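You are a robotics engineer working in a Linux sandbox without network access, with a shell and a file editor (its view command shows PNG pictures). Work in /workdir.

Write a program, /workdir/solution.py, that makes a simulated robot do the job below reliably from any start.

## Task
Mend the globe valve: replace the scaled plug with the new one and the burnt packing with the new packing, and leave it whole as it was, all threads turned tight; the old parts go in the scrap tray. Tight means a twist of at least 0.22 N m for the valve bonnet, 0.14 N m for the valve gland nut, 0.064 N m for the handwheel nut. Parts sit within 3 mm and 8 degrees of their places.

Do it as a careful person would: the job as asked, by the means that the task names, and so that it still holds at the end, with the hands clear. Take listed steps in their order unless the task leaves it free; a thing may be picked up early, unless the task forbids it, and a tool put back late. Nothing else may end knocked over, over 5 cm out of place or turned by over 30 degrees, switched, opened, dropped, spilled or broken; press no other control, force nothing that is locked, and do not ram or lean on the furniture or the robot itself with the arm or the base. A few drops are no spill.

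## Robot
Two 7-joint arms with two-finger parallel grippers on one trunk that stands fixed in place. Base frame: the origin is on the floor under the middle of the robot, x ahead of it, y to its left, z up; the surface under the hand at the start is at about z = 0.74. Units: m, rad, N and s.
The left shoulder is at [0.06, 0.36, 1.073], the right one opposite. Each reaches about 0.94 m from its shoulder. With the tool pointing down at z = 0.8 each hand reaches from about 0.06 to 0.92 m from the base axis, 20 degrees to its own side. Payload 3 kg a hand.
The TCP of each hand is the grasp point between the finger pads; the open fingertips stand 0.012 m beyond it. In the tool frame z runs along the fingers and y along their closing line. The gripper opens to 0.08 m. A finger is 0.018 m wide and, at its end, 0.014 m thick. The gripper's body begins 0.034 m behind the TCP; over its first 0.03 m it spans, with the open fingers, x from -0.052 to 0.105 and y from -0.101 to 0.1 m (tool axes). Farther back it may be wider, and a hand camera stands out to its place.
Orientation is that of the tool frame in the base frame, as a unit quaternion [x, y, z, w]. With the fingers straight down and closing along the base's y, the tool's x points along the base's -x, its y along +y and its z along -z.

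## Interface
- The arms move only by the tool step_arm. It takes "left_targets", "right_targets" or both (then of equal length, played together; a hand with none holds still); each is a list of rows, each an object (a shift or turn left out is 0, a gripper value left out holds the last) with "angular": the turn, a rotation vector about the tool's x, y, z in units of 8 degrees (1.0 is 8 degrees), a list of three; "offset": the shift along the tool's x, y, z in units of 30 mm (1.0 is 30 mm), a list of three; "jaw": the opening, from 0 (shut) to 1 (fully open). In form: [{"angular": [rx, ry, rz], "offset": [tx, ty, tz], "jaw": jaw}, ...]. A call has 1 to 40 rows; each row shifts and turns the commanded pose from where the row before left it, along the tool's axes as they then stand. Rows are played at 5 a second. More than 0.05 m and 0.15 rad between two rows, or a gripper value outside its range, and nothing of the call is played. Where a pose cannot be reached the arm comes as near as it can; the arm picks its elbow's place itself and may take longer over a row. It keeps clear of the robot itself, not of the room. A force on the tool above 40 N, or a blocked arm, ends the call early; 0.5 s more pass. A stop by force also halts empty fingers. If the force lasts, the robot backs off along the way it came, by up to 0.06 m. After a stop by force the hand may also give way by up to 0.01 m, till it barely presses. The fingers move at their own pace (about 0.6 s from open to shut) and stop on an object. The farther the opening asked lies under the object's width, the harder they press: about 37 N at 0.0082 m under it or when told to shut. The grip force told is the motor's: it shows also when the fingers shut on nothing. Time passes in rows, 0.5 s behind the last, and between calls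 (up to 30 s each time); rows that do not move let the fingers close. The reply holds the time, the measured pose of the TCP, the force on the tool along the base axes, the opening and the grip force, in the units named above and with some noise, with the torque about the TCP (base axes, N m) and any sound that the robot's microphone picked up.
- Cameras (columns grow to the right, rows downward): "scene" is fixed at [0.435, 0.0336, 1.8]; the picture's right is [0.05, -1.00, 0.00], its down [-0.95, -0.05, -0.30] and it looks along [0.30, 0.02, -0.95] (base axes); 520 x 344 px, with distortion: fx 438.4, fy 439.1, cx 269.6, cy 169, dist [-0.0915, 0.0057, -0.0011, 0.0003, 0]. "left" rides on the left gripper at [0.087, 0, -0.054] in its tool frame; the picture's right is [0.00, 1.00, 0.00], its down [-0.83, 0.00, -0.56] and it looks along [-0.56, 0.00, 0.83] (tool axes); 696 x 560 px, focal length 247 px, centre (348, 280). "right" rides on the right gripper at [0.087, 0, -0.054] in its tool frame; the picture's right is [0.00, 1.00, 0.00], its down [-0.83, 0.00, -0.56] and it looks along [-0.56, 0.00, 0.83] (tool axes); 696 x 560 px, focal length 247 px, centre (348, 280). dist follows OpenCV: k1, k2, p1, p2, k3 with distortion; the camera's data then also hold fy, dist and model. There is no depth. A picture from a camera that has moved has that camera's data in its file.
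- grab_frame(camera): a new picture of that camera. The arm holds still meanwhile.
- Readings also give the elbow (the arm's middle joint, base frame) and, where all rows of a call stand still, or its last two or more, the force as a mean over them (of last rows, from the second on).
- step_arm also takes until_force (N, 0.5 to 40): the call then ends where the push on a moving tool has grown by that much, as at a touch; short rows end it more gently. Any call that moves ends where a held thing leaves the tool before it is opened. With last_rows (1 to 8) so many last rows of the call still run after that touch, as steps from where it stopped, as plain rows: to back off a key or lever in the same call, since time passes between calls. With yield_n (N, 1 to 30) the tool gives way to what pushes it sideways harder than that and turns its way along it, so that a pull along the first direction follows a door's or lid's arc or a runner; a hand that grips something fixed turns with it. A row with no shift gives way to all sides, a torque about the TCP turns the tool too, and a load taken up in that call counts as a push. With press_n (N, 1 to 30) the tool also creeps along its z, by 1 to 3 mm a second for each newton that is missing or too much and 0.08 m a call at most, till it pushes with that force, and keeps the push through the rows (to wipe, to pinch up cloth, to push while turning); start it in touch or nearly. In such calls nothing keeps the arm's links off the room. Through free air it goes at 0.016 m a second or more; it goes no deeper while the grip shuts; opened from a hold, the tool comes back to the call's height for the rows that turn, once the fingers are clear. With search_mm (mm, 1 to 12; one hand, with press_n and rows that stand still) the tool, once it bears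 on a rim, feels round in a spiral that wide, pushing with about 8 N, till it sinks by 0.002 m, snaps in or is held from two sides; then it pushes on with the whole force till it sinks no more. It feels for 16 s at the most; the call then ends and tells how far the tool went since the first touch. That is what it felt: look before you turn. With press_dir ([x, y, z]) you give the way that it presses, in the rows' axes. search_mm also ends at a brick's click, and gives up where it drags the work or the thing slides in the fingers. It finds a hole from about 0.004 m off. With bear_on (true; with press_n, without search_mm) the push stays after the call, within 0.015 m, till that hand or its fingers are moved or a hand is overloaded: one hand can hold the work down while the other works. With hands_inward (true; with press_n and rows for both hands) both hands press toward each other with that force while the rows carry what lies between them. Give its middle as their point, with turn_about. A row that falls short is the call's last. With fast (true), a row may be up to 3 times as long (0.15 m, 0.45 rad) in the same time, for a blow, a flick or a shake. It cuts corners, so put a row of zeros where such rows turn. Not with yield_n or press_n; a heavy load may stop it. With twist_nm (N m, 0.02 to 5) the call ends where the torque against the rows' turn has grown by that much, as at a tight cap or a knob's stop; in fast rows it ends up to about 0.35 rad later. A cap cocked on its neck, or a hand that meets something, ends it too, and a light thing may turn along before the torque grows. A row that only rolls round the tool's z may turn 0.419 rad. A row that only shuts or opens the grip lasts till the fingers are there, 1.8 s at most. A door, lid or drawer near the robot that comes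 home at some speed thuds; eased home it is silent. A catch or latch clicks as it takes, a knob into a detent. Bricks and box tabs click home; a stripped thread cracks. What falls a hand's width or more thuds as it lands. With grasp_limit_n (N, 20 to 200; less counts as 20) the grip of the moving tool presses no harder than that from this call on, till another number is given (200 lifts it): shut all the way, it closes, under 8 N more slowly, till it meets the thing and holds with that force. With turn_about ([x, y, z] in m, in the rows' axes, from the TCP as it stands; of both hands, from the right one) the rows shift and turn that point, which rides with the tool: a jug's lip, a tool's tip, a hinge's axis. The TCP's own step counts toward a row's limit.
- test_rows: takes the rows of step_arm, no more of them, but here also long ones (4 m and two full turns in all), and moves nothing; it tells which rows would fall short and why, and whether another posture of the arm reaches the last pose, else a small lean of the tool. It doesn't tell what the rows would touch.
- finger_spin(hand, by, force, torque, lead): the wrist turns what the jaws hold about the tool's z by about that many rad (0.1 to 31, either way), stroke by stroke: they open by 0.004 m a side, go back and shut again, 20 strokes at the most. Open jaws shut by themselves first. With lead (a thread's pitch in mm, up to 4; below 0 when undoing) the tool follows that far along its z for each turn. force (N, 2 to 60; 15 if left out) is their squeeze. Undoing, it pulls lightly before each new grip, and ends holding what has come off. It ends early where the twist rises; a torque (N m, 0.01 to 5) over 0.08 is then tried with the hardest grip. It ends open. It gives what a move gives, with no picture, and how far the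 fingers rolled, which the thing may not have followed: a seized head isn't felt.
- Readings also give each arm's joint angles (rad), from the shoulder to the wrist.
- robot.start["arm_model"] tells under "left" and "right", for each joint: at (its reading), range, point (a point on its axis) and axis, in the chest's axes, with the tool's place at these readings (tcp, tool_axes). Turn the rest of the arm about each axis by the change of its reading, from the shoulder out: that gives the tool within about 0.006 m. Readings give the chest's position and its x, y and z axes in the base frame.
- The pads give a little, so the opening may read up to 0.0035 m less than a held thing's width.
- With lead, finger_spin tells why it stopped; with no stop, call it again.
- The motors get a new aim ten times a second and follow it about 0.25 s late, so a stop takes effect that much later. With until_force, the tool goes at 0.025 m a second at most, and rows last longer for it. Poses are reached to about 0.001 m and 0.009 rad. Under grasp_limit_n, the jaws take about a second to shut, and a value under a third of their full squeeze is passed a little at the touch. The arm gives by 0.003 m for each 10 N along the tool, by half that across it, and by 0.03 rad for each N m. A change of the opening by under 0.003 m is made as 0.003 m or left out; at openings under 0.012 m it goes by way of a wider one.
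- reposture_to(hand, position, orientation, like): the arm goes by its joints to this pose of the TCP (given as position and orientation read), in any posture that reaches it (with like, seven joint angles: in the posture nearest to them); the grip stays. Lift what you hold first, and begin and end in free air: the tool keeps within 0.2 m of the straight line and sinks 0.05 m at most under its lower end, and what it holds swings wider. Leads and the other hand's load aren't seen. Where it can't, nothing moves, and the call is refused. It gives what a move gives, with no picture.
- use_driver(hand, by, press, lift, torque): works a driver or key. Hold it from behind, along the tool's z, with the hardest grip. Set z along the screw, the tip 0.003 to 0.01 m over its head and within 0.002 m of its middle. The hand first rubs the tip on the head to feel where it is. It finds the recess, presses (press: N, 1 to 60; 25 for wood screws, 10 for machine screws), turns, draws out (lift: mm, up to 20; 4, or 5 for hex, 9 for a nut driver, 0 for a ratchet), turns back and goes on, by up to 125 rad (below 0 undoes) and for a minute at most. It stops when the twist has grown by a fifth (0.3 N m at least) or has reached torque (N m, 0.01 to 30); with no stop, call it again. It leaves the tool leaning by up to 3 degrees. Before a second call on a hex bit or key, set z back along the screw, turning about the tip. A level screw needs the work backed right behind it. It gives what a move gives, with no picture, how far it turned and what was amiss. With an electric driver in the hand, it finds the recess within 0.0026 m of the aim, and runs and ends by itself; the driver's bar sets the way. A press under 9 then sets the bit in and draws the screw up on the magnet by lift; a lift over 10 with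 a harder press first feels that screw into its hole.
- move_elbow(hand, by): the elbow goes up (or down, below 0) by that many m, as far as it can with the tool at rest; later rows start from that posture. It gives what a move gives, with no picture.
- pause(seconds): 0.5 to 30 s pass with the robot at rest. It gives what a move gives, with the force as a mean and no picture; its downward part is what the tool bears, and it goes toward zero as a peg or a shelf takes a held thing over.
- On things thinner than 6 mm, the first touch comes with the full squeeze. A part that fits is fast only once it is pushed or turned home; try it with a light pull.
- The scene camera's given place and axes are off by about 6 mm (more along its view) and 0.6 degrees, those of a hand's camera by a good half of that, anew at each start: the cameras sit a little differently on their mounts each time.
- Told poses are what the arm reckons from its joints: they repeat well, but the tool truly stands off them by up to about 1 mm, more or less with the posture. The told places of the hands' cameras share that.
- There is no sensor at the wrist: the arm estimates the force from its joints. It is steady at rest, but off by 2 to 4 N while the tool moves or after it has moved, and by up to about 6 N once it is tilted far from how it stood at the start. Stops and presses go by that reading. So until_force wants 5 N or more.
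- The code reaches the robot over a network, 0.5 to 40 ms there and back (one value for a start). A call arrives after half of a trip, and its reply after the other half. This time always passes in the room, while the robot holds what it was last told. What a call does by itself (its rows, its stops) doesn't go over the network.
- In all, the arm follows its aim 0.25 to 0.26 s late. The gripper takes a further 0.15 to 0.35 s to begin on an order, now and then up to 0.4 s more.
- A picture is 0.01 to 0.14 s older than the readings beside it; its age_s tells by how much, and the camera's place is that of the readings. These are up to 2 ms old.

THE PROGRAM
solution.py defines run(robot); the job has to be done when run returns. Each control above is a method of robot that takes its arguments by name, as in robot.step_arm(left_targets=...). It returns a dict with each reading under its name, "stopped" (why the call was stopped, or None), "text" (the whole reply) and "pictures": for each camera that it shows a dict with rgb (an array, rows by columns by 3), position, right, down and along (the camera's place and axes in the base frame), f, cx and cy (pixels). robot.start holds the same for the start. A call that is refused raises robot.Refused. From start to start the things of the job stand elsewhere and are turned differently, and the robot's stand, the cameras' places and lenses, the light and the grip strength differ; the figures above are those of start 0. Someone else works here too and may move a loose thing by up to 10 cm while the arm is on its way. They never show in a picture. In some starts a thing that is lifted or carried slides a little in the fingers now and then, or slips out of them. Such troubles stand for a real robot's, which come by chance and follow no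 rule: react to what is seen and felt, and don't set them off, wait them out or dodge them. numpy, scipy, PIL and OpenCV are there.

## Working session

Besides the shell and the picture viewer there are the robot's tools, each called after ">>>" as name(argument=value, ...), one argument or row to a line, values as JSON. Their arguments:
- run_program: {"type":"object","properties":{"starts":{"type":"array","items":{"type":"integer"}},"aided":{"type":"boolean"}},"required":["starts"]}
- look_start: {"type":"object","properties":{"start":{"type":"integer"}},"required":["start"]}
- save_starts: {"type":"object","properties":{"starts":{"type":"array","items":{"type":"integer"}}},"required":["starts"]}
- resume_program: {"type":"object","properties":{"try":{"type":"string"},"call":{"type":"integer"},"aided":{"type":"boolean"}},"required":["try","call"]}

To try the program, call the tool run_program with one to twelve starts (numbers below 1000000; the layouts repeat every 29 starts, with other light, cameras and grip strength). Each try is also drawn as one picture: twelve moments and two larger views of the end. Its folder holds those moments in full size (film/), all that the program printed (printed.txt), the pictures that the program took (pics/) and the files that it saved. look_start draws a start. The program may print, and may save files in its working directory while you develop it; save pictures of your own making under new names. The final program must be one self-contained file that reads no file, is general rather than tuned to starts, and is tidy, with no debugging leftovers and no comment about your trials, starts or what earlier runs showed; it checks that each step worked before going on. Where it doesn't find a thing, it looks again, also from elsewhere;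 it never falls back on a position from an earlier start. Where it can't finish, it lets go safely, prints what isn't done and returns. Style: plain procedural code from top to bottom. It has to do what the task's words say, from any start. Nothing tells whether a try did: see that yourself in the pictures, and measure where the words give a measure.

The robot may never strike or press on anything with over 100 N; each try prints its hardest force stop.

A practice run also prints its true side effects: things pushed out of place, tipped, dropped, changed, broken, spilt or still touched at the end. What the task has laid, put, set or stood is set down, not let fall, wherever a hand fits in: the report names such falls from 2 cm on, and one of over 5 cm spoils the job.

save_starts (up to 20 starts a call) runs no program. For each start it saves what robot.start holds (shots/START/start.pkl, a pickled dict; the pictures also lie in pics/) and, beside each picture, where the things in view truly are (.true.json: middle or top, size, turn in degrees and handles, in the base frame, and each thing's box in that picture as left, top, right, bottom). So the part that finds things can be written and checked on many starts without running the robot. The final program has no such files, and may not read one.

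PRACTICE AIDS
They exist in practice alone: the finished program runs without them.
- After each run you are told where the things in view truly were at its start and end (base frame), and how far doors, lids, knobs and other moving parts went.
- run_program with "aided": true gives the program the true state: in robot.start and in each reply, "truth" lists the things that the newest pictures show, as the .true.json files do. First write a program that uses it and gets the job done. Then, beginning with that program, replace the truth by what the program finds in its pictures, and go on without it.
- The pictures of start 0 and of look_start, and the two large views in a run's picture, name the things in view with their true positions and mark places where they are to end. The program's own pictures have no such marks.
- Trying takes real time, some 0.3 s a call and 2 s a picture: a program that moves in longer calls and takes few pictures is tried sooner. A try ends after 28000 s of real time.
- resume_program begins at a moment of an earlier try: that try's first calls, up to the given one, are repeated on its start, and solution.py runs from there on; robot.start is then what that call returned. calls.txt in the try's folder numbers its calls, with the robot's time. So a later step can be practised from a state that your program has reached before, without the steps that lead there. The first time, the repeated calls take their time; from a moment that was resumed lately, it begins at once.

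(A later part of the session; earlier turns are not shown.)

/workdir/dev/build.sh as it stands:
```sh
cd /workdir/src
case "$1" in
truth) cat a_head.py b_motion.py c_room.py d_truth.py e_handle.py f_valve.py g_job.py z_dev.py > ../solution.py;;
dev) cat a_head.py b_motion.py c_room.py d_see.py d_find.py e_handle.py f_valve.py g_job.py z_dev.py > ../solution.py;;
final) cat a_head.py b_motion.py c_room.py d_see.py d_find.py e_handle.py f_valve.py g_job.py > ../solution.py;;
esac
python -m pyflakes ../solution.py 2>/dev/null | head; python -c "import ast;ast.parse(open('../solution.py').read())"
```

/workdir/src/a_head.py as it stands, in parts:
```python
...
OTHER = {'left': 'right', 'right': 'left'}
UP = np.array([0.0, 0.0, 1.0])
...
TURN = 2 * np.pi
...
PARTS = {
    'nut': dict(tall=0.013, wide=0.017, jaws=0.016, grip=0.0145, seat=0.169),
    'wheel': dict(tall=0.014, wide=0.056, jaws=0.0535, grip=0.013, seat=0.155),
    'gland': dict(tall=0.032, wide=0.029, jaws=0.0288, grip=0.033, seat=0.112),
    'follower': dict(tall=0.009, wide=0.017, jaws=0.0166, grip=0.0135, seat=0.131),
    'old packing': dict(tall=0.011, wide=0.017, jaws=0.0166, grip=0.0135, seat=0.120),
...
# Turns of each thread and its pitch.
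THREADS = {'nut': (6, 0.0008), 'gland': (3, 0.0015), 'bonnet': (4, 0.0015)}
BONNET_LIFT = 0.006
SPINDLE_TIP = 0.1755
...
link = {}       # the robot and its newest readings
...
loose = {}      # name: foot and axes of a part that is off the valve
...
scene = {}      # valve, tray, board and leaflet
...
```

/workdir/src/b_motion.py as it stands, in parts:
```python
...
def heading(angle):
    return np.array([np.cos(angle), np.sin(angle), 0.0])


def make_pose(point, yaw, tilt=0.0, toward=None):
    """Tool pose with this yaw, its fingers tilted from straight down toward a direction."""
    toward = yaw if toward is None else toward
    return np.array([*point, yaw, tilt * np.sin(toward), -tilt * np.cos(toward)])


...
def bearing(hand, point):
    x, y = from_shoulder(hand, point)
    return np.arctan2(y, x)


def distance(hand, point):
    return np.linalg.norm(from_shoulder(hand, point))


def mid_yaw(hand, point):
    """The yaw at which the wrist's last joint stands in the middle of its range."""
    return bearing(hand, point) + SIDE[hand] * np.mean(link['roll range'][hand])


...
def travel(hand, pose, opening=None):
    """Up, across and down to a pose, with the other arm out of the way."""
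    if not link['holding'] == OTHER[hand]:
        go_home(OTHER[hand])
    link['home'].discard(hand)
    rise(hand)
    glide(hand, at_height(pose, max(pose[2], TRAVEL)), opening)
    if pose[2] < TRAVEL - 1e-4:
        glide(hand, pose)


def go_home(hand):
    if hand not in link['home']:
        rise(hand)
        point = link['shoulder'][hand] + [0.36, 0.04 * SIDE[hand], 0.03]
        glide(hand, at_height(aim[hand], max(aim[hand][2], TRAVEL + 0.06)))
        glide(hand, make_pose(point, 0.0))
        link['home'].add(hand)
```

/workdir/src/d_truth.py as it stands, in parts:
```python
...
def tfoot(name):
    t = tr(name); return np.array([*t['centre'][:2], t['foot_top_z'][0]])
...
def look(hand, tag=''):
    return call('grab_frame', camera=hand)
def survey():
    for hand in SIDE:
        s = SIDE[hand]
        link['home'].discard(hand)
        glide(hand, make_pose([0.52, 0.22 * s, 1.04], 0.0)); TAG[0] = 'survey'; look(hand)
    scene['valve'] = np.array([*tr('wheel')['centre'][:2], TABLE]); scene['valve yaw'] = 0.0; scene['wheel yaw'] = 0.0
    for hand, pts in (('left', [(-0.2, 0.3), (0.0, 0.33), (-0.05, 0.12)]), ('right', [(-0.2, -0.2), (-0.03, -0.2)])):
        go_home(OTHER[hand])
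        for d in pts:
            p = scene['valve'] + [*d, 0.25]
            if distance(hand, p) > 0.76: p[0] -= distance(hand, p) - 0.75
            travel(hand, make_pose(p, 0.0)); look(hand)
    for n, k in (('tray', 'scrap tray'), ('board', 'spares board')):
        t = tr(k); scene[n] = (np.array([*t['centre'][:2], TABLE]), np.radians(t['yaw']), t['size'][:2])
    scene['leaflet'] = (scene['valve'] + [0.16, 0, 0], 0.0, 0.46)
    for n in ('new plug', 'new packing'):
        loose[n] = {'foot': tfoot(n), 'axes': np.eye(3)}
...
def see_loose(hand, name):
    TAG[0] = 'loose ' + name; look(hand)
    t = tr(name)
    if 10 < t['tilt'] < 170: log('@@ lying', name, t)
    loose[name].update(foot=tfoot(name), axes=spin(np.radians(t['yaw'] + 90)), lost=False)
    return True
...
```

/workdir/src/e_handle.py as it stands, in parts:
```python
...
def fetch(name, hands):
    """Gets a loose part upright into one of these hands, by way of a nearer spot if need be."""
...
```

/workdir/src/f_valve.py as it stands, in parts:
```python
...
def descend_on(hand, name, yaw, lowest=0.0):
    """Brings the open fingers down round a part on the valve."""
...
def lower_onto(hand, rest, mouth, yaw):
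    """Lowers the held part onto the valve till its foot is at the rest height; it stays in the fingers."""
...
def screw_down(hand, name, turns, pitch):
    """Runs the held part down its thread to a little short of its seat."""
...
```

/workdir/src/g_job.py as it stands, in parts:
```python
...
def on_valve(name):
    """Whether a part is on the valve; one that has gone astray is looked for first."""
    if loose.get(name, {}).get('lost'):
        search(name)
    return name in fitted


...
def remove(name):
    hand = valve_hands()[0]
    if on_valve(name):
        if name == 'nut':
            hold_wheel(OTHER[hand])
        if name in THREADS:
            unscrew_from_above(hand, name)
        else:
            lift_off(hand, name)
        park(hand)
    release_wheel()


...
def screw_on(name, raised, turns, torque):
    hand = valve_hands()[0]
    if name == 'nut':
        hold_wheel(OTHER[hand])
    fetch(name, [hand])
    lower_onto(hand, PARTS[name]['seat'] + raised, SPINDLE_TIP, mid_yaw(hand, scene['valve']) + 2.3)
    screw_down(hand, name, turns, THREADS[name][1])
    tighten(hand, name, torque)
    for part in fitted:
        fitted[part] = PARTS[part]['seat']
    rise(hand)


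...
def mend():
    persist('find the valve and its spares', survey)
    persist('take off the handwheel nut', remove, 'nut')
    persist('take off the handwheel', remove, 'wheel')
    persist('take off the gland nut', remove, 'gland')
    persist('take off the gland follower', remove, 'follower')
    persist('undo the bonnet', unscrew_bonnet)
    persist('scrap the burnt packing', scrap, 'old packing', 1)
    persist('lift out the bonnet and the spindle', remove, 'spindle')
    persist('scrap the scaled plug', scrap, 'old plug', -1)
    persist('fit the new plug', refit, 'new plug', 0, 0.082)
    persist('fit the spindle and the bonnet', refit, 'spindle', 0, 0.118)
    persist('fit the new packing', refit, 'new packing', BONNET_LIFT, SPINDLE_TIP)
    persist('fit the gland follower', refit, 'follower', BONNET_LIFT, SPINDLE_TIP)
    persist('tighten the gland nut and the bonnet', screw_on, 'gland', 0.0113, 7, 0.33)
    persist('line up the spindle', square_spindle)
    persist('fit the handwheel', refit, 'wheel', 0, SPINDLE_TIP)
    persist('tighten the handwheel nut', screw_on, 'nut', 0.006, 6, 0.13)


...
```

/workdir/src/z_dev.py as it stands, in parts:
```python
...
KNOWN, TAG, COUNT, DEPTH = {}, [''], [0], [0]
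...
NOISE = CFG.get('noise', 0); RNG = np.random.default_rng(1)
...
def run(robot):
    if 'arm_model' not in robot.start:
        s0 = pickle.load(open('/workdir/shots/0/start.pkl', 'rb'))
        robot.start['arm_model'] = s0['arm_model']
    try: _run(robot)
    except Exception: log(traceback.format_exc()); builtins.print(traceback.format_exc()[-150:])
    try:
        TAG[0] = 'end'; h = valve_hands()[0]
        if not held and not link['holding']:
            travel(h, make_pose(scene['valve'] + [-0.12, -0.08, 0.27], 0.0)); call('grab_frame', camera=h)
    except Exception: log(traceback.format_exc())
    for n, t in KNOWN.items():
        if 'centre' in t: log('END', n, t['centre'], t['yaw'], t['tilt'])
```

View /workdir/pics/m1.png

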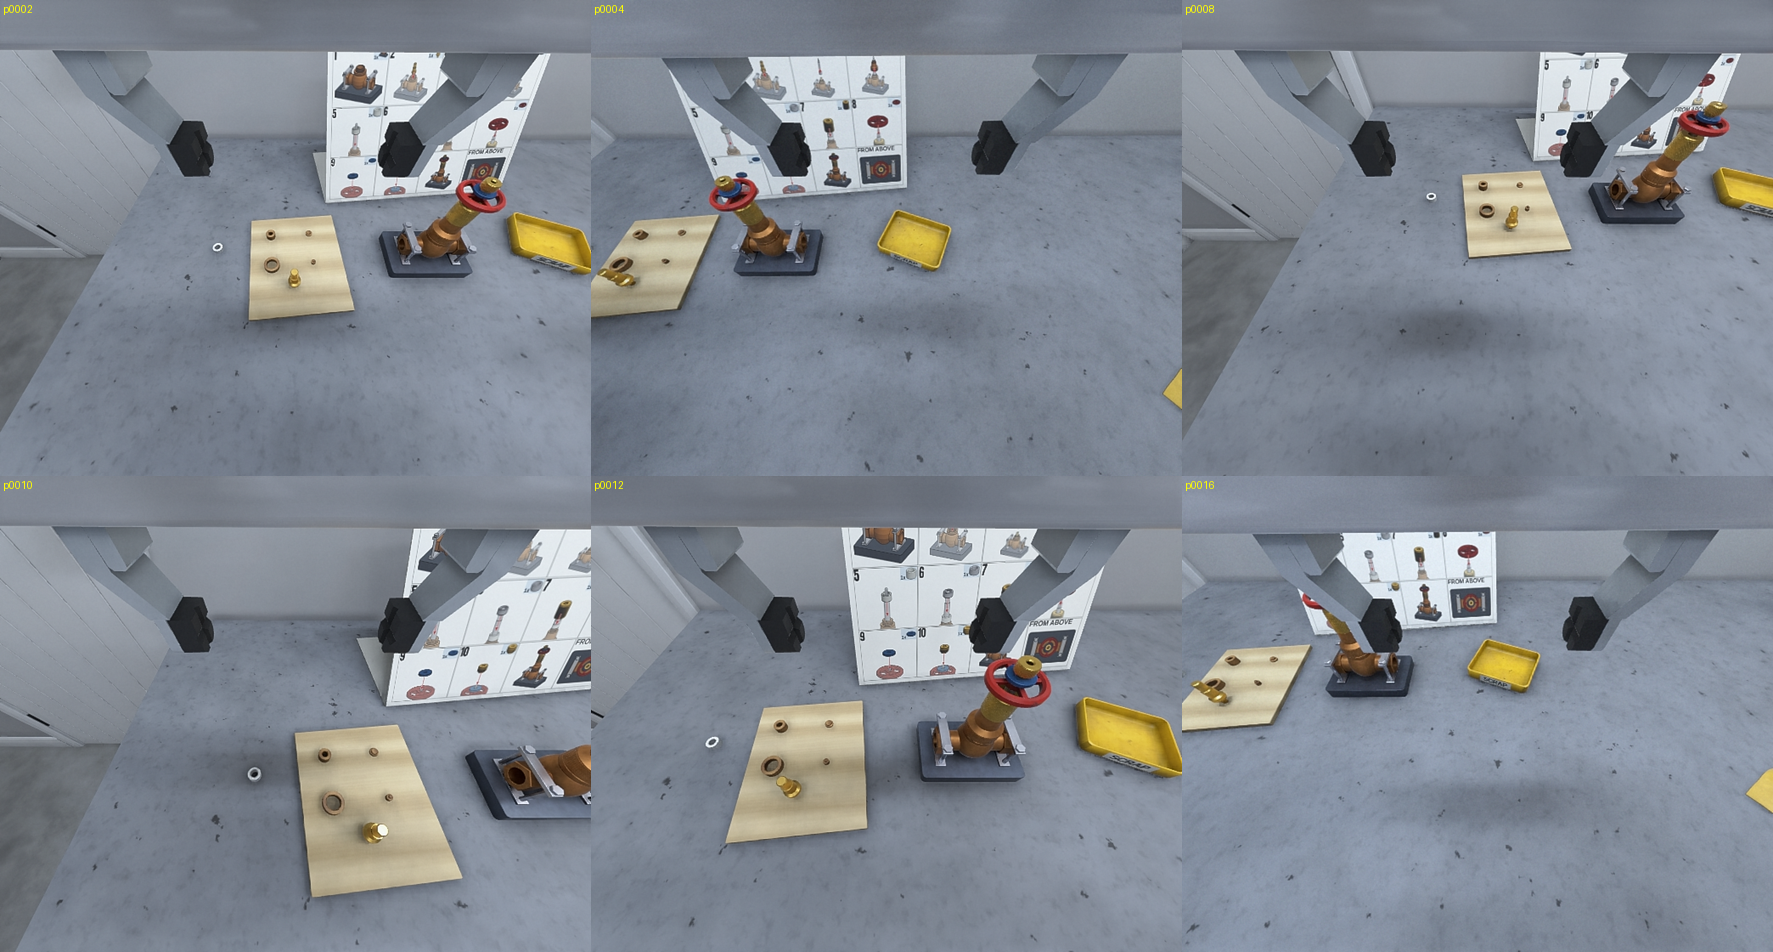

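View /workdir/pics/m2.png

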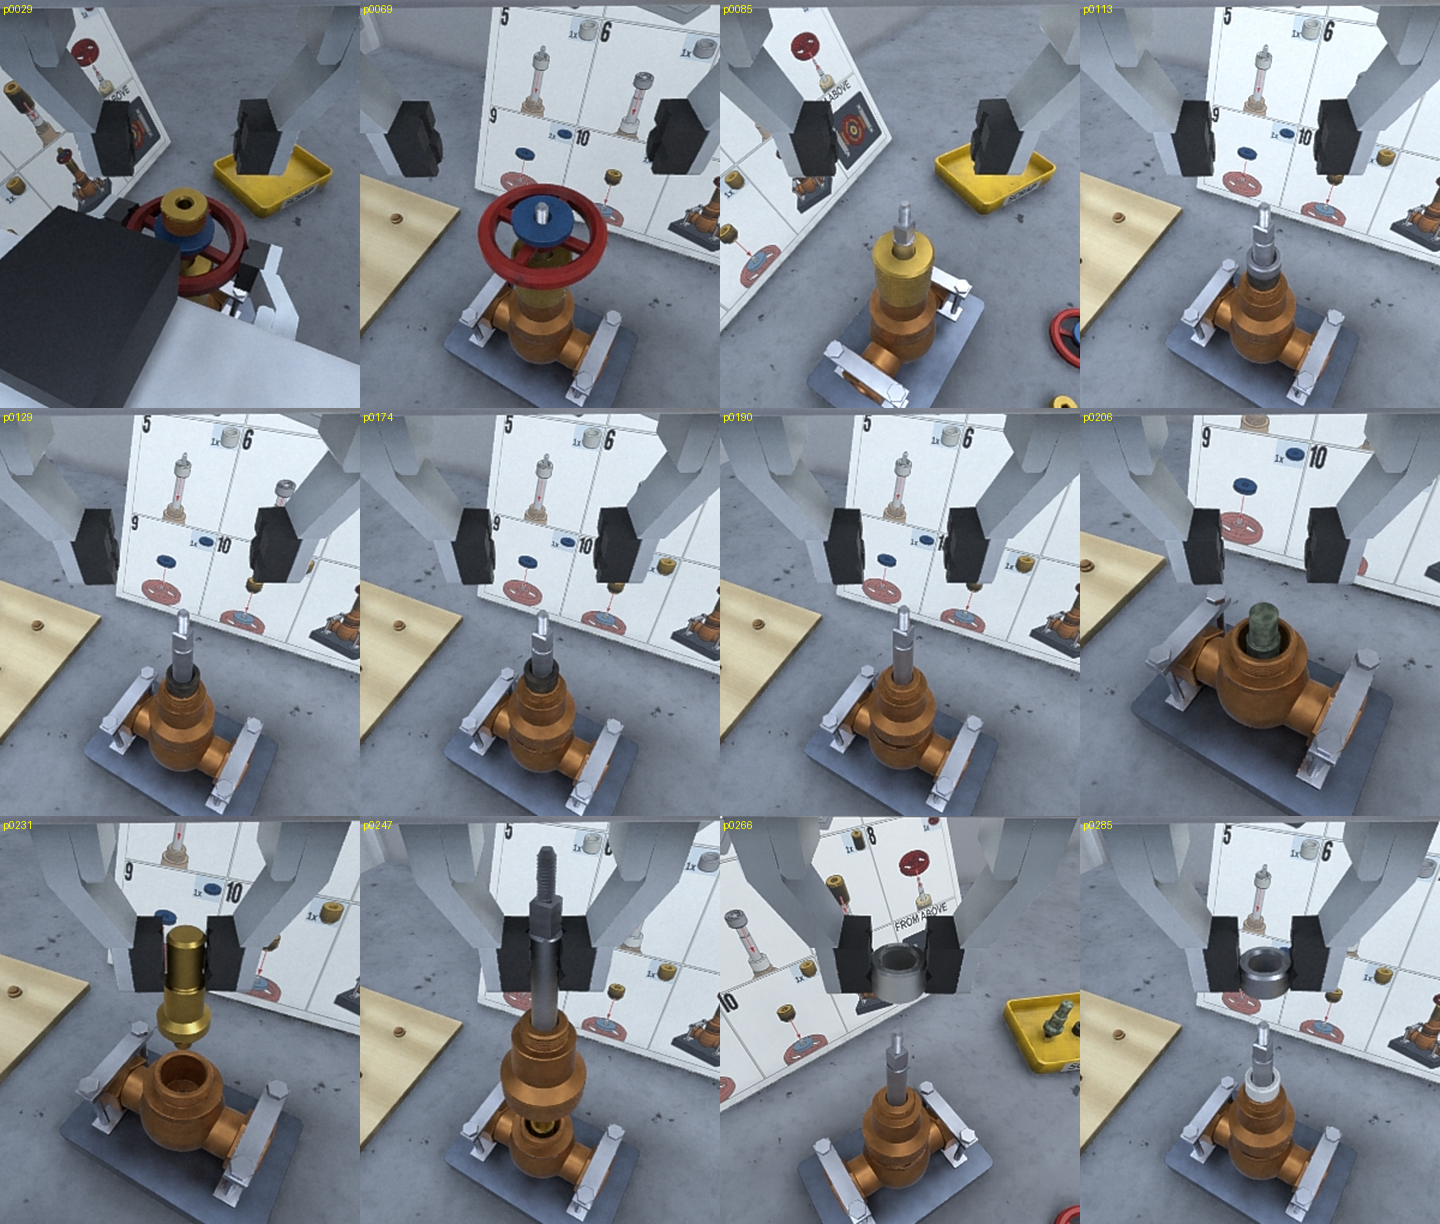

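```bash
cd /workdir; python - <<'E'
import re
def sub(f,a,b):
    s=open(f).read(); assert s.count(a)==1,(f,a,s.count(a)); open(f,'w').write(s.replace(a,b))
sub('src/a_head.py',"'gland': (3, 0.0015)","'gland': (4, 0.0013)")
sub('src/b_motion.py',"""    if not link['holding'] == OTHER[hand]:
        go_home(OTHER[hand])
""","""    go_home(OTHER[hand])
""")
sub('src/b_motion.py',"    if hand not in link['home']:\n","    if hand not in link['home'] and hand != link['holding']:\n")
sub('src/g_job.py',"""    fetch(name, [hand])
    lower_onto(hand, PARTS[name]['seat'] + raised, SPINDLE_TIP, mid_yaw(hand, scene['valve']) + 2.3)
    screw_down(hand, name, turns, THREADS[name][1])
""","""    if on_valve(name):
        descend_on(hand, name, mid_yaw(hand, scene['valve']))
    else:
        fetch(name, [hand])
        lower_onto(hand, PARTS[name]['seat'] + raised, SPINDLE_TIP, mid_yaw(hand, scene['valve']) + 2.3)
        screw_down(hand, name, turns, raised / turns)
""")
sub('src/g_job.py',"'gland', 0.0113, 7, 0.33","'gland', 0.0113, 8, 0.33")
sub('src/g_job.py',"'nut', 0.006, 6, 0.13","'nut', 0.005, 6, 0.13")
sub('src/z_dev.py',"t['yaw'], t['tilt'])","t.get('yaw'), t.get('tilt'))")
sub('src/d_truth.py',"""    for hand, pts in""","""    for hand in ('left', 'right'):
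        p = scene['valve'] + UP * 0.225
        p[:2] -= max(distance(hand, p) - 0.76, 0) * heading(bearing(hand, p))[:2]
        for k, dz in ((-1.9, 0), (0, 0.06), (1.9, 0)):
            travel(hand, make_pose(p + UP * dz, mid_yaw(hand, p) + k)); TAG[0] = 'calib'; look(hand)
    TAG[0] = 'survey'
    for hand, pts in""")
sub('src/d_truth.py',"""    loose[name].update(foot=tfoot(name),""","""    loose[name].update(foot=tfoot(name) + 0.5 * NOISE * heading(RNG.uniform(0, TURN)),""")
E
echo '{"noise":0.0012}' > dev/cfg.json; sh dev/build.sh truth; cat dev/lay.py | head -30; python dev/lay.py 2>/dev/null | head -32
```

```text
import json, glob, pickle, numpy as np
for k in range(29):
    T={}
    for f in glob.glob(f'shots/{k}/pics/*.true.json'):
        d=json.load(open(f)); d=d if isinstance(d,list) else d.get('things',d)
        for t in d: T[t['name']]=t
    def g(n):
        t=T.get(n)
        if not t: return '-'
        c=t.get('centre') or t.get('top'); return f"({c[0]:.3f},{c[1]:.3f},{c[2]:.3f}) y{t['yaw']:.0f} t{t.get('tilt')}"
    print(k,'V',g('red handwheel')[:14],'| plug',g('new plug'),'| pack',g('new packing'),'| tray',g('scrap tray'),'| brd',g('valve spares board'),'| post',g('globe valve leaflet'))
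0 V (0.735,0.030,0 | plug (0.866,0.223,0.765) y-129 t0 | pack (0.867,0.365,0.745) y-106 t0 | tray (0.709,-0.191,0.751) y-68 t0 | brd (0.723,0.303,0.750) y-81 t0 | post -
1 V (0.635,-0.020, | plug (0.574,0.220,0.774) y75 t0 | pack (0.648,0.367,0.745) y31 t0 | tray (0.661,-0.273,0.751) y-114 t0 | brd (0.622,0.217,0.750) y-85 t0 | post -
2 V (0.635,0.030,0 | plug (0.761,0.090,0.765) y-78 t0 | pack (0.726,0.356,0.754) y167 t0 | tray (0.659,-0.198,0.751) y-100 t0 | brd (0.644,0.311,0.750) y-74 t0 | post -
3 V (0.735,0.080,0 | plug (0.679,0.360,0.774) y156 t0 | pack (0.908,0.369,0.745) y25 t0 | tray (0.745,-0.167,0.751) y-54 t0 | brd - | post -
4 V (0.685,0.030,0 | plug (0.821,0.319,0.765) y92 t0 | pack (0.576,0.137,0.745) y3 t0 | tray (0.716,-0.218,0.751) y-74 t0 | brd (0.661,0.311,0.750) y-102 t0 | post -
5 V (0.635,0.030,0 | plug (0.723,0.392,0.774) y55 t0 | pack (0.696,0.257,0.754) y-51 t0 | tray - | brd - | post -
6 V (0.635,0.030,0 | plug (0.680,0.356,0.774) y134 t0 | pack (0.791,0.272,0.745) y-124 t0 | tray (0.668,-0.178,0.751) y-69 t0 | brd (0.641,0.280,0.750) y-96 t0 | post -
7 V (0.635,-0.020, | plug (0.574,0.202,0.774) y-107 t0 | pack (0.755,0.268,0.745) y64 t0 | tray (0.608,-0.223,0.751) y-89 t0 | brd (0.613,0.218,0.750) y-92 t0 | post -
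8 V (0.685,-0.120, | plug (0.832,0.174,0.765) y71 t0 | pack (0.773,-0.044,0.745) y-161 t0 | tray - | brd (0.660,0.164,0.750) y-98 t0 | post -
9 V (0.685,-0.070, | plug (0.637,0.198,0.774) y-159 t0 | pack (0.583,0.041,0.745) y-4 t0 | tray - | brd (0.690,0.188,0.750) y-88 t0 | post -
10 V (0.685,-0.120, | plug (0.695,0.234,0.765) y-91 t0 | pack (0.830,0.114,0.745) y-127 t180 | tray - | brd (0.695,0.120,0.750) y-90 t0 | post -
11 V (0.685,-0.070, | plug (0.770,0.205,0.774) y21 t0 | pack (0.600,-0.051,0.745) y22 t0 | tray (0.712,-0.275,0.751) y-69 t0 | brd - | post -
12 V (0.735,-0.070, | plug (0.744,0.284,0.765) y-152 t0 | pack (0.884,0.230,0.749) y89 t90 | tray - | brd (0.766,0.165,0.750) y-93 t0 | post -
13 V (0.635,-0.020, | plug (0.720,0.233,0.774) y-163 t0 | pack (0.586,0.223,0.754) y32 t0 | tray (0.618,-0.271,0.751) y-80 t0 | brd (0.634,0.237,0.750) y-85 t0 | post -
14 V (0.635,0.080,0 | plug (0.726,0.152,0.765) y87 t0 | pack (0.710,0.199,0.745) y65 t0 | tray (0.600,-0.125,0.751) y-72 t0 | brd (0.639,0.368,0.750) y-75 t0 | post -
15 V (0.635,-0.020, | plug (0.686,0.215,0.774) y-44 t0 | pack (0.734,0.066,0.745) y39 t0 | tray (0.621,-0.259,0.751) y-86 t0 | brd (0.651,0.237,0.750) y-94 t0 | post -
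16 V (0.635,0.080,0 | plug (0.772,0.203,0.765) y64 t0 | pack (0.573,0.277,0.754) y-62 t0 | tray (0.604,-0.204,0.751) y-62 t0 | brd (0.631,0.318,0.750) y-84 t0 | post -
17 V (0.685,-0.120, | plug (0.813,0.214,0.774) y110 t0 | pack (0.588,-0.042,0.745) y144 t0 | tray - | brd - | post -
18 V (0.785,-0.070, | plug (0.831,0.306,0.765) y-101 t0 | pack (0.840,0.290,0.745) y157 t180 | tray (0.753,-0.339,0.751) y-79 t0 | brd (0.793,0.173,0.750) y-86 t0 | post -
19 V (0.635,-0.070, | plug (0.752,0.045,0.765) y-112 t0 | pack (0.471,0.004,0.745) y-41 t0 | tray (0.651,-0.316,0.751) y-80 t0 | brd (0.623,0.213,0.750) y-105 t0 | post -
20 V (0.685,0.030,0 | plug (0.758,0.151,0.765) y-65 t0 | pack (0.793,0.376,0.749) y-24 t90 | tray (0.704,-0.181,0.751) y-88 t0 | brd - | post -
21 V (0.635,-0.120, | plug (0.757,0.224,0.765) y-112 t0 | pack (0.725,0.106,0.754) y-102 t0 | tray (0.660,-0.320,0.751) y-82 t0 | brd (0.634,0.137,0.750) y-87 t0 | post (0.886,-0.129,0.873) y-84 t0
22 V (0.635,-0.070, | plug (0.696,0.060,0.765) y-164 t0 | pack (0.679,0.112,0.754) y-38 t0 | tray (0.623,-0.298,0.751) y-80 t0 | brd (0.645,0.170,0.750) y-90 t0 | post -
23 V (0.685,0.030,0 | plug (0.733,0.137,0.765) y-2 t0 | pack (0.789,0.139,0.745) y153 t0 | tray - | brd - | post -
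24 V (0.735,0.030,0 | plug (0.823,0.229,0.753) y172 t79 | pack (0.572,0.085,0.745) y-3 t0 | tray - | brd - | post -
25 V (0.635,-0.070, | plug (0.603,0.105,0.753) y-12 t78 | pack (0.695,0.105,0.754) y59 t0 | tray (0.648,-0.301,0.751) y-70 t0 | brd (0.631,0.196,0.750) y-108 t0 | post -
26 V (0.635,-0.070, | plug (0.763,0.191,0.765) y-47 t0 | pack (0.546,-0.040,0.745) y-50 t0 | tray (0.602,-0.317,0.751) y-108 t0 | brd (0.622,0.166,0.750) y-99 t0 | post -
27 V (0.685,0.030,0 | plug (0.642,0.289,0.774) y-141 t0 | pack (0.741,0.401,0.754) y47 t0 | tray (0.689,-0.211,0.751) y-93 t0 | brd - | post -
28 V (0.635,-0.020, | plug (0.702,0.151,0.774) y86 t0 | pack (0.790,0.329,0.745) y147 t0 | tray - | brd (0.637,0.225,0.750) y-90 t0 | post -
```

>>> run_program(
  starts=[0,5,9,14,18,23],
  aided=true,
)

```text
start 0: the program ran to its end; ended at 430 s after 269 calls; force stops 4, the hardest at 48 N; side effects: none; picture: runs/031_start0/film.png
truly, at the start (base frame, m): new plug middle [0.866, 0.223, 0.765], turned -129.0 degrees; new packing middle [0.867, 0.365, 0.745], turned -106.0 degrees; red handwheel middle [0.735, 0.03, 0.9], turned -90.0 degrees; wheel washer middle [0.735, 0.03, 0.907], turned -90.0 degrees; valve bonnet middle [0.735, 0.03, 0.836], turned -90.0 degrees; valve gland nut middle [0.735, 0.03, 0.868], turned -90.0 degrees; handwheel nut middle [0.735, 0.03, 0.916], turned -90.0 degrees; globe scrap top [0.709, -0.191, 0.744], turned -68.0 degrees; valve spares board middle [0.723, 0.303, 0.75], turned -81.0 degrees; globe valve body middle [0.735, 0.03, 0.781], turned -90.0 degrees; scrap tray middle [0.709, -0.191, 0.751], turned -68.0 degrees
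truly, at the end (base frame, m): new plug middle [0.866, 0.223, 0.765], turned -129.0 degrees; new packing middle [0.867, 0.365, 0.745], turned -106.0 degrees; valve spindle middle [0.736, 0.031, 0.87], turned -90.0 degrees; gland follower middle [0.534, -0.003, 0.744], turned -113.0 degrees; red handwheel middle [0.605, 0.076, 0.745], turned -156.0 degrees; wheel washer middle [0.605, 0.075, 0.752], turned -168.0 degrees; valve bonnet middle [0.736, 0.031, 0.842], turned -68.0 degrees; valve gland nut middle [0.605, -0.071, 0.756], turned -56.0 degrees; handwheel nut middle [0.605, 0.004, 0.746], turned -126.0 degrees; burnt packing middle [0.717, -0.21, 0.749], turned -107.0 degrees; globe scrap top [0.709, -0.191, 0.744], turned -68.0 degrees; globe valve body middle [0.736, 0.031, 0.781], turned -90.0 degrees; scrap tray middle [0.709, -0.191, 0.751], turned -68.0 degrees; globe valve leaflet middle [1.011, -0.012, 0.873], turned -87.0 degrees
Setback while trying to lift out the bonnet and the spindle: the spindle slipped out of the fingers
Setback while trying to scrap the scaled plug: the right arm did not get through: stopped in row 2 (right hand): the force on the tool passed its limit at 40 N (the readings are from after the stop); the commanded pose is now the measured one
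Setback while trying to scrap the scaled plug: the right arm did not get through: stopped in row 1 (right hand): the force on the tool passed its limit at 48 N (the readings are from after the stop); the commanded pose is now the measured one
Setback while trying to scrap the scaled plug: the right arm did not get through: stopped in row 2 (right hand): the force on the tool passed its limit at 40 N (the readings are from after the stop); the commanded pose is now the measured one
Setback while trying to scrap the scaled plug: the right arm did not get through: stopped in row 2 (right hand): the force on the tool passed its limit at 40 N (the readings are from after the stop); the commanded pose is now the measured one
Not done: could not scrap the scaled plug

start 5: the program ran to its end; ended at 254 s after 163 calls; force stops 0; side effects: none; picture: runs/031_start5/film.png
truly, at the start (base frame, m): new plug middle [0.723, 0.392, 0.774], turned 55.0 degrees; new packing middle [0.696, 0.257, 0.754], turned -51.0 degrees; red handwheel middle [0.635, 0.03, 0.9], turned -90.0 degrees; wheel washer middle [0.635, 0.03, 0.907], turned -90.0 degrees; valve bonnet middle [0.635, 0.03, 0.836], turned -90.0 degrees; valve gland nut middle [0.635, 0.03, 0.868], turned -90.0 degrees; handwheel nut middle [0.635, 0.03, 0.916], turned -90.0 degrees; globe scrap top [0.615, -0.176, 0.744], turned -71.0 degrees
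truly, at the end (base frame, m): new plug middle [0.723, 0.392, 0.774], turned 55.0 degrees; new packing middle [0.696, 0.257, 0.754], turned -51.0 degrees; valve spindle middle [0.635, 0.031, 0.87], turned -87.0 degrees; gland follower middle [0.434, -0.004, 0.744], turned -83.0 degrees; red handwheel middle [0.506, -0.065, 0.745], turned -89.0 degrees; wheel washer middle [0.505, -0.065, 0.752], turned -95.0 degrees; valve bonnet middle [0.635, 0.031, 0.837], turned 13.0 degrees; valve gland nut middle [0.504, 0.075, 0.756], turned 142.0 degrees; handwheel nut middle [0.505, 0.004, 0.746], turned 176.0 degrees; burnt packing middle [0.635, 0.031, 0.866], turned 13.0 degrees; globe scrap top [0.615, -0.176, 0.744], turned -71.0 degrees; globe valve body middle [0.635, 0.031, 0.781], turned -90.0 degrees; scrap tray middle [0.615, -0.176, 0.751], turned -71.0 degrees; globe valve leaflet middle [0.897, 0.006, 0.873], turned -87.0 degrees; valve spares board middle [0.659, 0.304, 0.75], turned -80.0 degrees
Setback while trying to undo the bonnet: the right arm did not get through: out of reach
Not done: the right arm did not get through: out of reach

start 9: the program ran to its end; ended at 127 s after 102 calls; force stops 0; side effects: globe wheel is still touched; globe nut is still touched; picture: runs/031_start9/film.png
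truly, at the start (base frame, m): new plug middle [0.637, 0.198, 0.774], turned -159.0 degrees; new packing middle [0.583, 0.041, 0.745], turned -4.0 degrees; red handwheel middle [0.685, -0.07, 0.9], turned -90.0 degrees; wheel washer middle [0.685, -0.07, 0.907], turned -90.0 degrees; valve bonnet middle [0.685, -0.07, 0.836], turned -90.0 degrees; valve gland nut middle [0.685, -0.07, 0.868], turned -90.0 degrees; handwheel nut middle [0.685, -0.07, 0.916], turned -90.0 degrees; globe scrap top [0.716, -0.301, 0.744], turned -94.0 degrees; valve spares board middle [0.69, 0.188, 0.75], turned -88.0 degrees
truly, at the end (base frame, m): valve spindle middle [0.684, -0.07, 0.87], turned -89.0 degrees; red handwheel middle [0.684, -0.07, 0.9], turned -89.0 degrees; wheel washer middle [0.684, -0.07, 0.907], turned -89.0 degrees; valve bonnet middle [0.685, -0.07, 0.836], turned -90.0 degrees; valve gland nut middle [0.685, -0.07, 0.868], turned -90.0 degrees; handwheel nut middle [0.687, -0.071, 0.93], turned -37.0 degrees; globe scrap top [0.716, -0.301, 0.744], turned -94.0 degrees; globe valve body middle [0.685, -0.07, 0.781], turned -90.0 degrees; globe valve leaflet middle [0.933, -0.102, 0.873], turned -88.0 degrees; scrap tray middle [0.716, -0.301, 0.751], turned -94.0 degrees; valve spares board middle [0.69, 0.188, 0.75], turned -88.0 degrees
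Setback while trying to take off the handwheel nut: no way to set the nut down
Not done: no way to set the nut down

start 14: the program ran to its end; ended at 281 s after 199 calls; force stops 0; side effects: none; picture: runs/031_start14/film.png
truly, at the start (base frame, m): new plug middle [0.726, 0.152, 0.765], turned 87.0 degrees; new packing middle [0.71, 0.199, 0.745], turned 65.0 degrees; red handwheel middle [0.635, 0.08, 0.9], turned -90.0 degrees; wheel washer middle [0.635, 0.08, 0.907], turned -90.0 degrees; valve bonnet middle [0.635, 0.08, 0.836], turned -90.0 degrees; valve gland nut middle [0.635, 0.08, 0.868], turned -90.0 degrees; handwheel nut middle [0.635, 0.08, 0.916], turned -90.0 degrees; globe scrap top [0.6, -0.125, 0.744], turned -72.0 degrees; scrap tray middle [0.6, -0.125, 0.751], turned -72.0 degrees; valve spares board middle [0.639, 0.368, 0.75], turned -75.0 degrees; globe valve body middle [0.635, 0.08, 0.781], turned -90.0 degrees
truly, at the end (base frame, m): new plug middle [0.726, 0.152, 0.765], turned 87.0 degrees; new packing middle [0.71, 0.199, 0.745], turned 65.0 degrees; valve spindle middle [0.634, 0.079, 0.87], turned -91.0 degrees; gland follower middle [0.434, 0.046, 0.744], turned -79.0 degrees; red handwheel middle [0.506, -0.014, 0.745], turned -90.0 degrees; wheel washer middle [0.505, -0.015, 0.752], turned -91.0 degrees; valve bonnet middle [0.634, 0.079, 0.837], turned 61.0 degrees; valve gland nut middle [0.505, 0.125, 0.756], turned 139.0 degrees; handwheel nut middle [0.506, 0.054, 0.746], turned -138.0 degrees; burnt packing middle [0.635, 0.079, 0.866], turned 61.0 degrees; globe valve body middle [0.634, 0.079, 0.781], turned -90.0 degrees; scrap tray middle [0.6, -0.125, 0.751], turned -72.0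 degrees; globe valve leaflet middle [0.91, 0.121, 0.873], turned -93.0 degrees; valve spares board middle [0.639, 0.368, 0.75], turned -75.0 degrees
Setback while trying to undo the bonnet: the right arm did not get through: out of reach
Setback while trying to undo the bonnet: the right arm did not get through: out of reach
Setback while trying to undo the bonnet: the right arm did not get through: out of reach
Not done: the right arm did not get through: out of reach

start 18: the program ran to its end; ended at 132 s after 100 calls; force stops 0; side effects: globe wheel is still touched; globe nut is still touched; picture: runs/031_start18/film.png
truly, at the start (base frame, m): new plug middle [0.831, 0.306, 0.765], turned -101.0 degrees; new packing middle [0.84, 0.29, 0.745], turned 157.0 degrees; red handwheel middle [0.785, -0.07, 0.9], turned -90.0 degrees; wheel washer middle [0.785, -0.07, 0.907], turned -90.0 degrees; valve bonnet middle [0.785, -0.07, 0.836], turned -90.0 degrees; valve gland nut middle [0.785, -0.07, 0.868], turned -90.0 degrees; handwheel nut middle [0.785, -0.07, 0.916], turned -90.0 degrees; globe scrap top [0.753, -0.339, 0.744], turned -79.0 degrees; valve spares board middle [0.793, 0.173, 0.75], turned -86.0 degrees; scrap tray middle [0.753, -0.339, 0.751], turned -79.0 degrees
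truly, at the end (base frame, m): new plug middle [0.831, 0.306, 0.765], turned -101.0 degrees; new packing middle [0.84, 0.29, 0.745], turned 157.0 degrees; valve spindle middle [0.785, -0.07, 0.87], turned -91.0 degrees; red handwheel middle [0.785, -0.071, 0.9], turned -90.0 degrees; wheel washer middle [0.785, -0.071, 0.907], turned -93.0 degrees; valve bonnet middle [0.785, -0.07, 0.836], turned -90.0 degrees; valve gland nut middle [0.785, -0.07, 0.868], turned -90.0 degrees; handwheel nut middle [0.787, -0.07, 0.93], turned 89.0 degrees; globe scrap top [0.753, -0.339, 0.744], turned -79.0 degrees; globe valve body middle [0.785, -0.07, 0.781], turned -90.0 degrees; globe valve leaflet middle [1.04, -0.064, 0.873], turned -96.0 degrees; valve spares board middle [0.793, 0.173, 0.75], turned -86.0 degrees; scrap tray middle [0.753, -0.339, 0.751], turned -79.0 degrees
Setback while trying to take off the handwheel nut: no way to set the nut down
Not done: no way to set the nut down

start 23: the program ran to its end; ended at 302 s after 216 calls; force stops 0; side effects: none; picture: runs/031_start23/film.png
truly, at the start (base frame, m): new plug middle [0.733, 0.137, 0.765], turned -2.0 degrees; new packing middle [0.789, 0.139, 0.745], turned 153.0 degrees; red handwheel middle [0.685, 0.03, 0.9], turned -90.0 degrees; wheel washer middle [0.685, 0.03, 0.907], turned -90.0 degrees; valve bonnet middle [0.685, 0.03, 0.836], turned -90.0 degrees; valve gland nut middle [0.685, 0.03, 0.868], turned -90.0 degrees; handwheel nut middle [0.685, 0.03, 0.916], turned -90.0 degrees; globe scrap top [0.667, -0.183, 0.744], turned -112.0 degrees
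truly, at the end (base frame, m): new plug middle [0.733, 0.137, 0.765], turned -2.0 degrees; new packing middle [0.789, 0.139, 0.745], turned 153.0 degrees; valve spindle middle [0.686, 0.031, 0.87], turned -86.0 degrees; gland follower middle [0.484, -0.003, 0.744], turned -82.0 degrees; red handwheel middle [0.555, -0.063, 0.745], turned -74.0 degrees; wheel washer middle [0.553, -0.063, 0.752], turned -75.0 degrees; valve bonnet middle [0.685, 0.031, 0.837], turned 113.0 degrees; valve gland nut middle [0.555, 0.076, 0.756], turned 165.0 degrees; handwheel nut middle [0.554, 0.005, 0.746], turned -109.0 degrees; burnt packing middle [0.685, 0.032, 0.866], turned 108.0 degrees; globe scrap top [0.667, -0.183, 0.744], turned -112.0 degrees; globe valve body middle [0.685, 0.031, 0.781], turned -90.0 degrees; scrap tray middle [0.667, -0.183, 0.751], turned -112.0 degrees; globe valve leaflet middle [0.942, 0.042, 0.873], turned -84.0 degrees; valve spares board middle [0.665, 0.27, 0.75], turned -95.0 degrees
Setback while trying to undo the bonnet: the right arm did not get through: out of reach
Setback while trying to undo the bonnet: the right arm did not get through: out of reach
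Setback while trying to undo the bonnet: the right arm did not get through: out of reach
Setback while trying to undo the bonnet: the right arm did not get through: out of reach
Not done: could not undo the bonnet
```

```bash
cd /workdir; for k in 9; do grep -n -B14 -A3 "< Setback set_down" runs/031_start$k/log.txt | head -40 | cut -c1-260; done; echo; grep -n -B16 -A3 "< Setback unscrew " runs/031_start5/log.txt | head -60 | cut -c1-260
```

```text
83-  #75 test right hand would fall short: row 8 (row 8: the arm would meet the other arm; short by 0.007 m and 0.0 rad; no clear posture reaches the last pose from
84-  #76 test right hand would fall short: row 9 (row 9: the arm would meet the other arm; short by 0.008 m and 0.0 rad; no clear posture reaches the last pose from
85-  #77 test right hand would fall short: row 9 (row 9: the arm would meet the other arm; short by 0.008 m and 0.0 rad; no clear posture reaches the last pose from
86-  #78 test right hand would fall short: row 10 (row 10: the arm would meet the other arm; short by 0.008 m and 0.0 rad; no clear posture reaches the last pose fr
87-  #79 test right hand would fall short: row 10 (row 10: the arm would meet the other arm; short by 0.008 m and 0.0 rad; no clear posture reaches the last pose fr
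88-  #80 test right hand would fall short: row 8 (row 8: the arm would meet the other arm; short by 0.008 m and 0.0 rad; no clear posture reaches the last pose from
89-  #81 test right hand would fall short: row 11 (row 11: the arm would meet the other arm; short by 0.008 m and 0.0 rad; no clear posture reaches the last pose fr
90-  #82 test right hand would fall short: row 4 (row 4: the arm would meet the other arm; short by 0.008 m and 0.0 rad; no clear posture reaches the last pose from
91-  #83 test right hand would fall short: row 7 (row 7: the arm would meet the other arm; short by 0.008 m and 0.0 rad; no clear posture reaches the last pose from
92-  #84 test right hand would fall short: row 5 (row 5: the arm would meet the other arm; short by 0.008 m and 0.0 rad; no clear posture reaches the last pose from
93-  #85 test right hand would fall short: row 11 (row 11: the arm would meet the other arm; short by 0.008 m and 0.0 rad; no clear posture reaches the last pose fr
94-  #86 test right hand would fall short: row 6 (row 6: the arm would meet the other arm; short by 0.008 m and 0.0 rad; no clear posture reaches the last pose from
95-  #87 test right hand would fall short: row 4 (row 4: the arm would meet the other arm; short by 0.013 m and 0.0 rad; no clear posture reaches the last pose from
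96-  #88 test right hand would fall short: row 7 (row 7: the arm would meet the other arm; short by 0.008 m and 0.0 rad; no clear posture reaches the last pose from
97: < Setback set_down no way to set the nut down
98-!! Setback while trying to take off the handwheel nut: no way to set the nut down
99-> make_safe t=126
100- > set_down right t=126
101-   #89 test right hand would fall short: row 8 (row 8: the arm would meet the other arm; short by 0.007 m and 0.0 rad; no clear posture reaches the last pose from
102-   #90 test right hand would fall short: row 9 (row 9: the arm would meet the other arm; short by 0.008 m and 0.0 rad; no clear posture reaches the last pose from
103-   #91 test right hand would fall short: row 9 (row 9: the arm would meet the other arm; short by 0.008 m and 0.0 rad; no clear posture reaches the last pose from
104-   #92 test right hand would fall short: row 10 (row 10: the arm would meet the other arm; short by 0.008 m and 0.0 rad; no clear posture reaches the last pose fr
105-   #93 test right hand would fall short: row 10 (row 10: the arm would meet the other arm; short by 0.008 m and 0.0 rad; no clear posture reaches the last pose fr
106-   #94 test right hand would fall short: row 8 (row 8: the arm would meet the other arm; short by 0.008 m and 0.0 rad; no clear posture reaches the last pose from
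107-   #95 test right hand would fall short: row 11 (row 11: the arm would meet the other arm; short by 0.008 m and 0.0 rad; no clear posture reaches the last pose fr
108-   #96 test right hand would fall short: row 4 (row 4: the arm would meet the other arm; short by 0.008 m and 0.0 rad; no clear posture reaches the last pose from
109-   #97 test right hand would fall short: row 7 (row 7: the arm would meet the other arm; short by 0.008 m and 0.0 rad; no clear posture reaches the last pose from
110-   #98 test right hand would fall short: row 5 (row 5: the arm would meet the other arm; short by 0.008 m and 0.0 rad; no clear posture reaches the last pose from
111-   #99 test right hand would fall short: row 11 (row 11: the arm would meet the other arm; short by 0.008 m and 0.0 rad; no clear posture reaches the last pose fr
112-   #100 test right hand would fall short: row 6 (row 6: the arm would meet the other arm; short by 0.008 m and 0.0 rad; no clear posture reaches the last pose from
113-   #101 test right hand would fall short: row 4 (row 4: the arm would meet the other arm; short by 0.013 m and 0.0 rad; no clear posture reaches the last pose from
114-   #102 test right hand would fall short: row 7 (row 7: the arm would meet the other arm; short by 0.008 m and 0.0 rad; no clear posture reaches the last pose from
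115:  < Setback set_down no way to set the nut down
116- < Setback make_safe no way to set the nut down
117-!! Not done: no way to set the nut down
118-END new plug [0.637, 0.198, 0.774] -159.0 0

174-> release_wheel t=235
175-=== step 6 undo the bonnet call=149 t=235
176-> unscrew_bonnet t=235
177-  #150 [236] r step n=3  p=[ 0.4347 -0.0031  0.9704] yaw=44 t=0 d=[0.4 0.4 0.4] F=[2.0, 0.4, -0.1] Mz=-0.15 w=0.0349 q7=-0.731
178-  #151 [238] r step n=4  p=[0.6339 0.0316 0.9698] yaw=34 t=0 d=[-0.1  1.  -0.2] F=[0.2, -0.1, 1.2] Mz=-0.16 w=0.0458 q7=-0.527
179-  #152 [238] r step n=1  p=[0.6336 0.031  0.945 ] yaw=34 t=0 d=[-0.4  0.4 -0.5] F=[0.9, 1.6, 0.7] Mz=0.0 w=0.0458 q7=-0.539
180-  #153 pic right valve
181-  #155 [240] r step n=6  p=[0.6185 0.0697 0.9697] yaw=114 t=38 d=[-0.1  0.2 -0.3] F=[0.9, 0.1, 2.5] Mz=-0.21 w=0.0458 q7=-1.578
182-  #156 [241] r step n=2  p=[0.6193 0.0696 0.8613] yaw=114 t=38 d=[ 0.7  0.1 -0.7] F=[0.4, 2.1, 2.9] Mz=-0.12 w=0.0458 q7=-1.501
183-  #157 [242] r step n=1  p=[0.6301 0.0441 0.8518] yaw=114 t=38 d=[ 0.   0.2 -0.2] F=[0.6, 1.0, 3.5] Mz=-0.17 w=0.0458 q7=-1.541
184-  #158 [243] r step n=3 {'until_force': 8} p=[0.6345 0.0332 0.8519] yaw=114 t=38 d=[-0.5  0.3 -0.1] F=[2.1, 2.4, 3.9] Mz=-0.2 w=0.0458 q7=-1.559
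185- > unscrew right bonnet -1.1500888059899048 0.7697733712038578 t=243
186-   #159 [245] r step n=1  p=[0.6337 0.0327 0.8517] yaw=114 t=38 d=[-1.3 -0.2 -0.3] F=[-4.9, -0.5, 4.4] Mz=-0.12 w=0.0282 q7=-1.567
187-   #160 [250] r step n=16  p=[0.6325 0.0294 0.8527] yaw=224 t=38 d=[-1.5  1.3  0.2] F=[-2.5, 0.7, 2.2] Mz=-0.04 w=0.0278 q7=-1.588
188-   #161 [253] r step n=10  p=[0.6336 0.0307 0.8525] yaw=114 t=38 d=[-1.4 -2.2  0. ] F=[-0.9, 0.3, 2.0] Mz=-0.1 w=0.0397 q7=0.668
189-        | right hand out of reach, approached as far as the arm can: row 5 (row 5: joint 6 at its end (1 is at the shoulder); short by 0.0 m and 0.157 rad)
190:  < Setback unscrew the right arm did not get through: out of reach
191- < Setback unscrew_bonnet the right arm did not get through: out of reach
192-!! Setback while trying to undo the bonnet: the right arm did not get through: out of reach
193-> make_safe t=253
```

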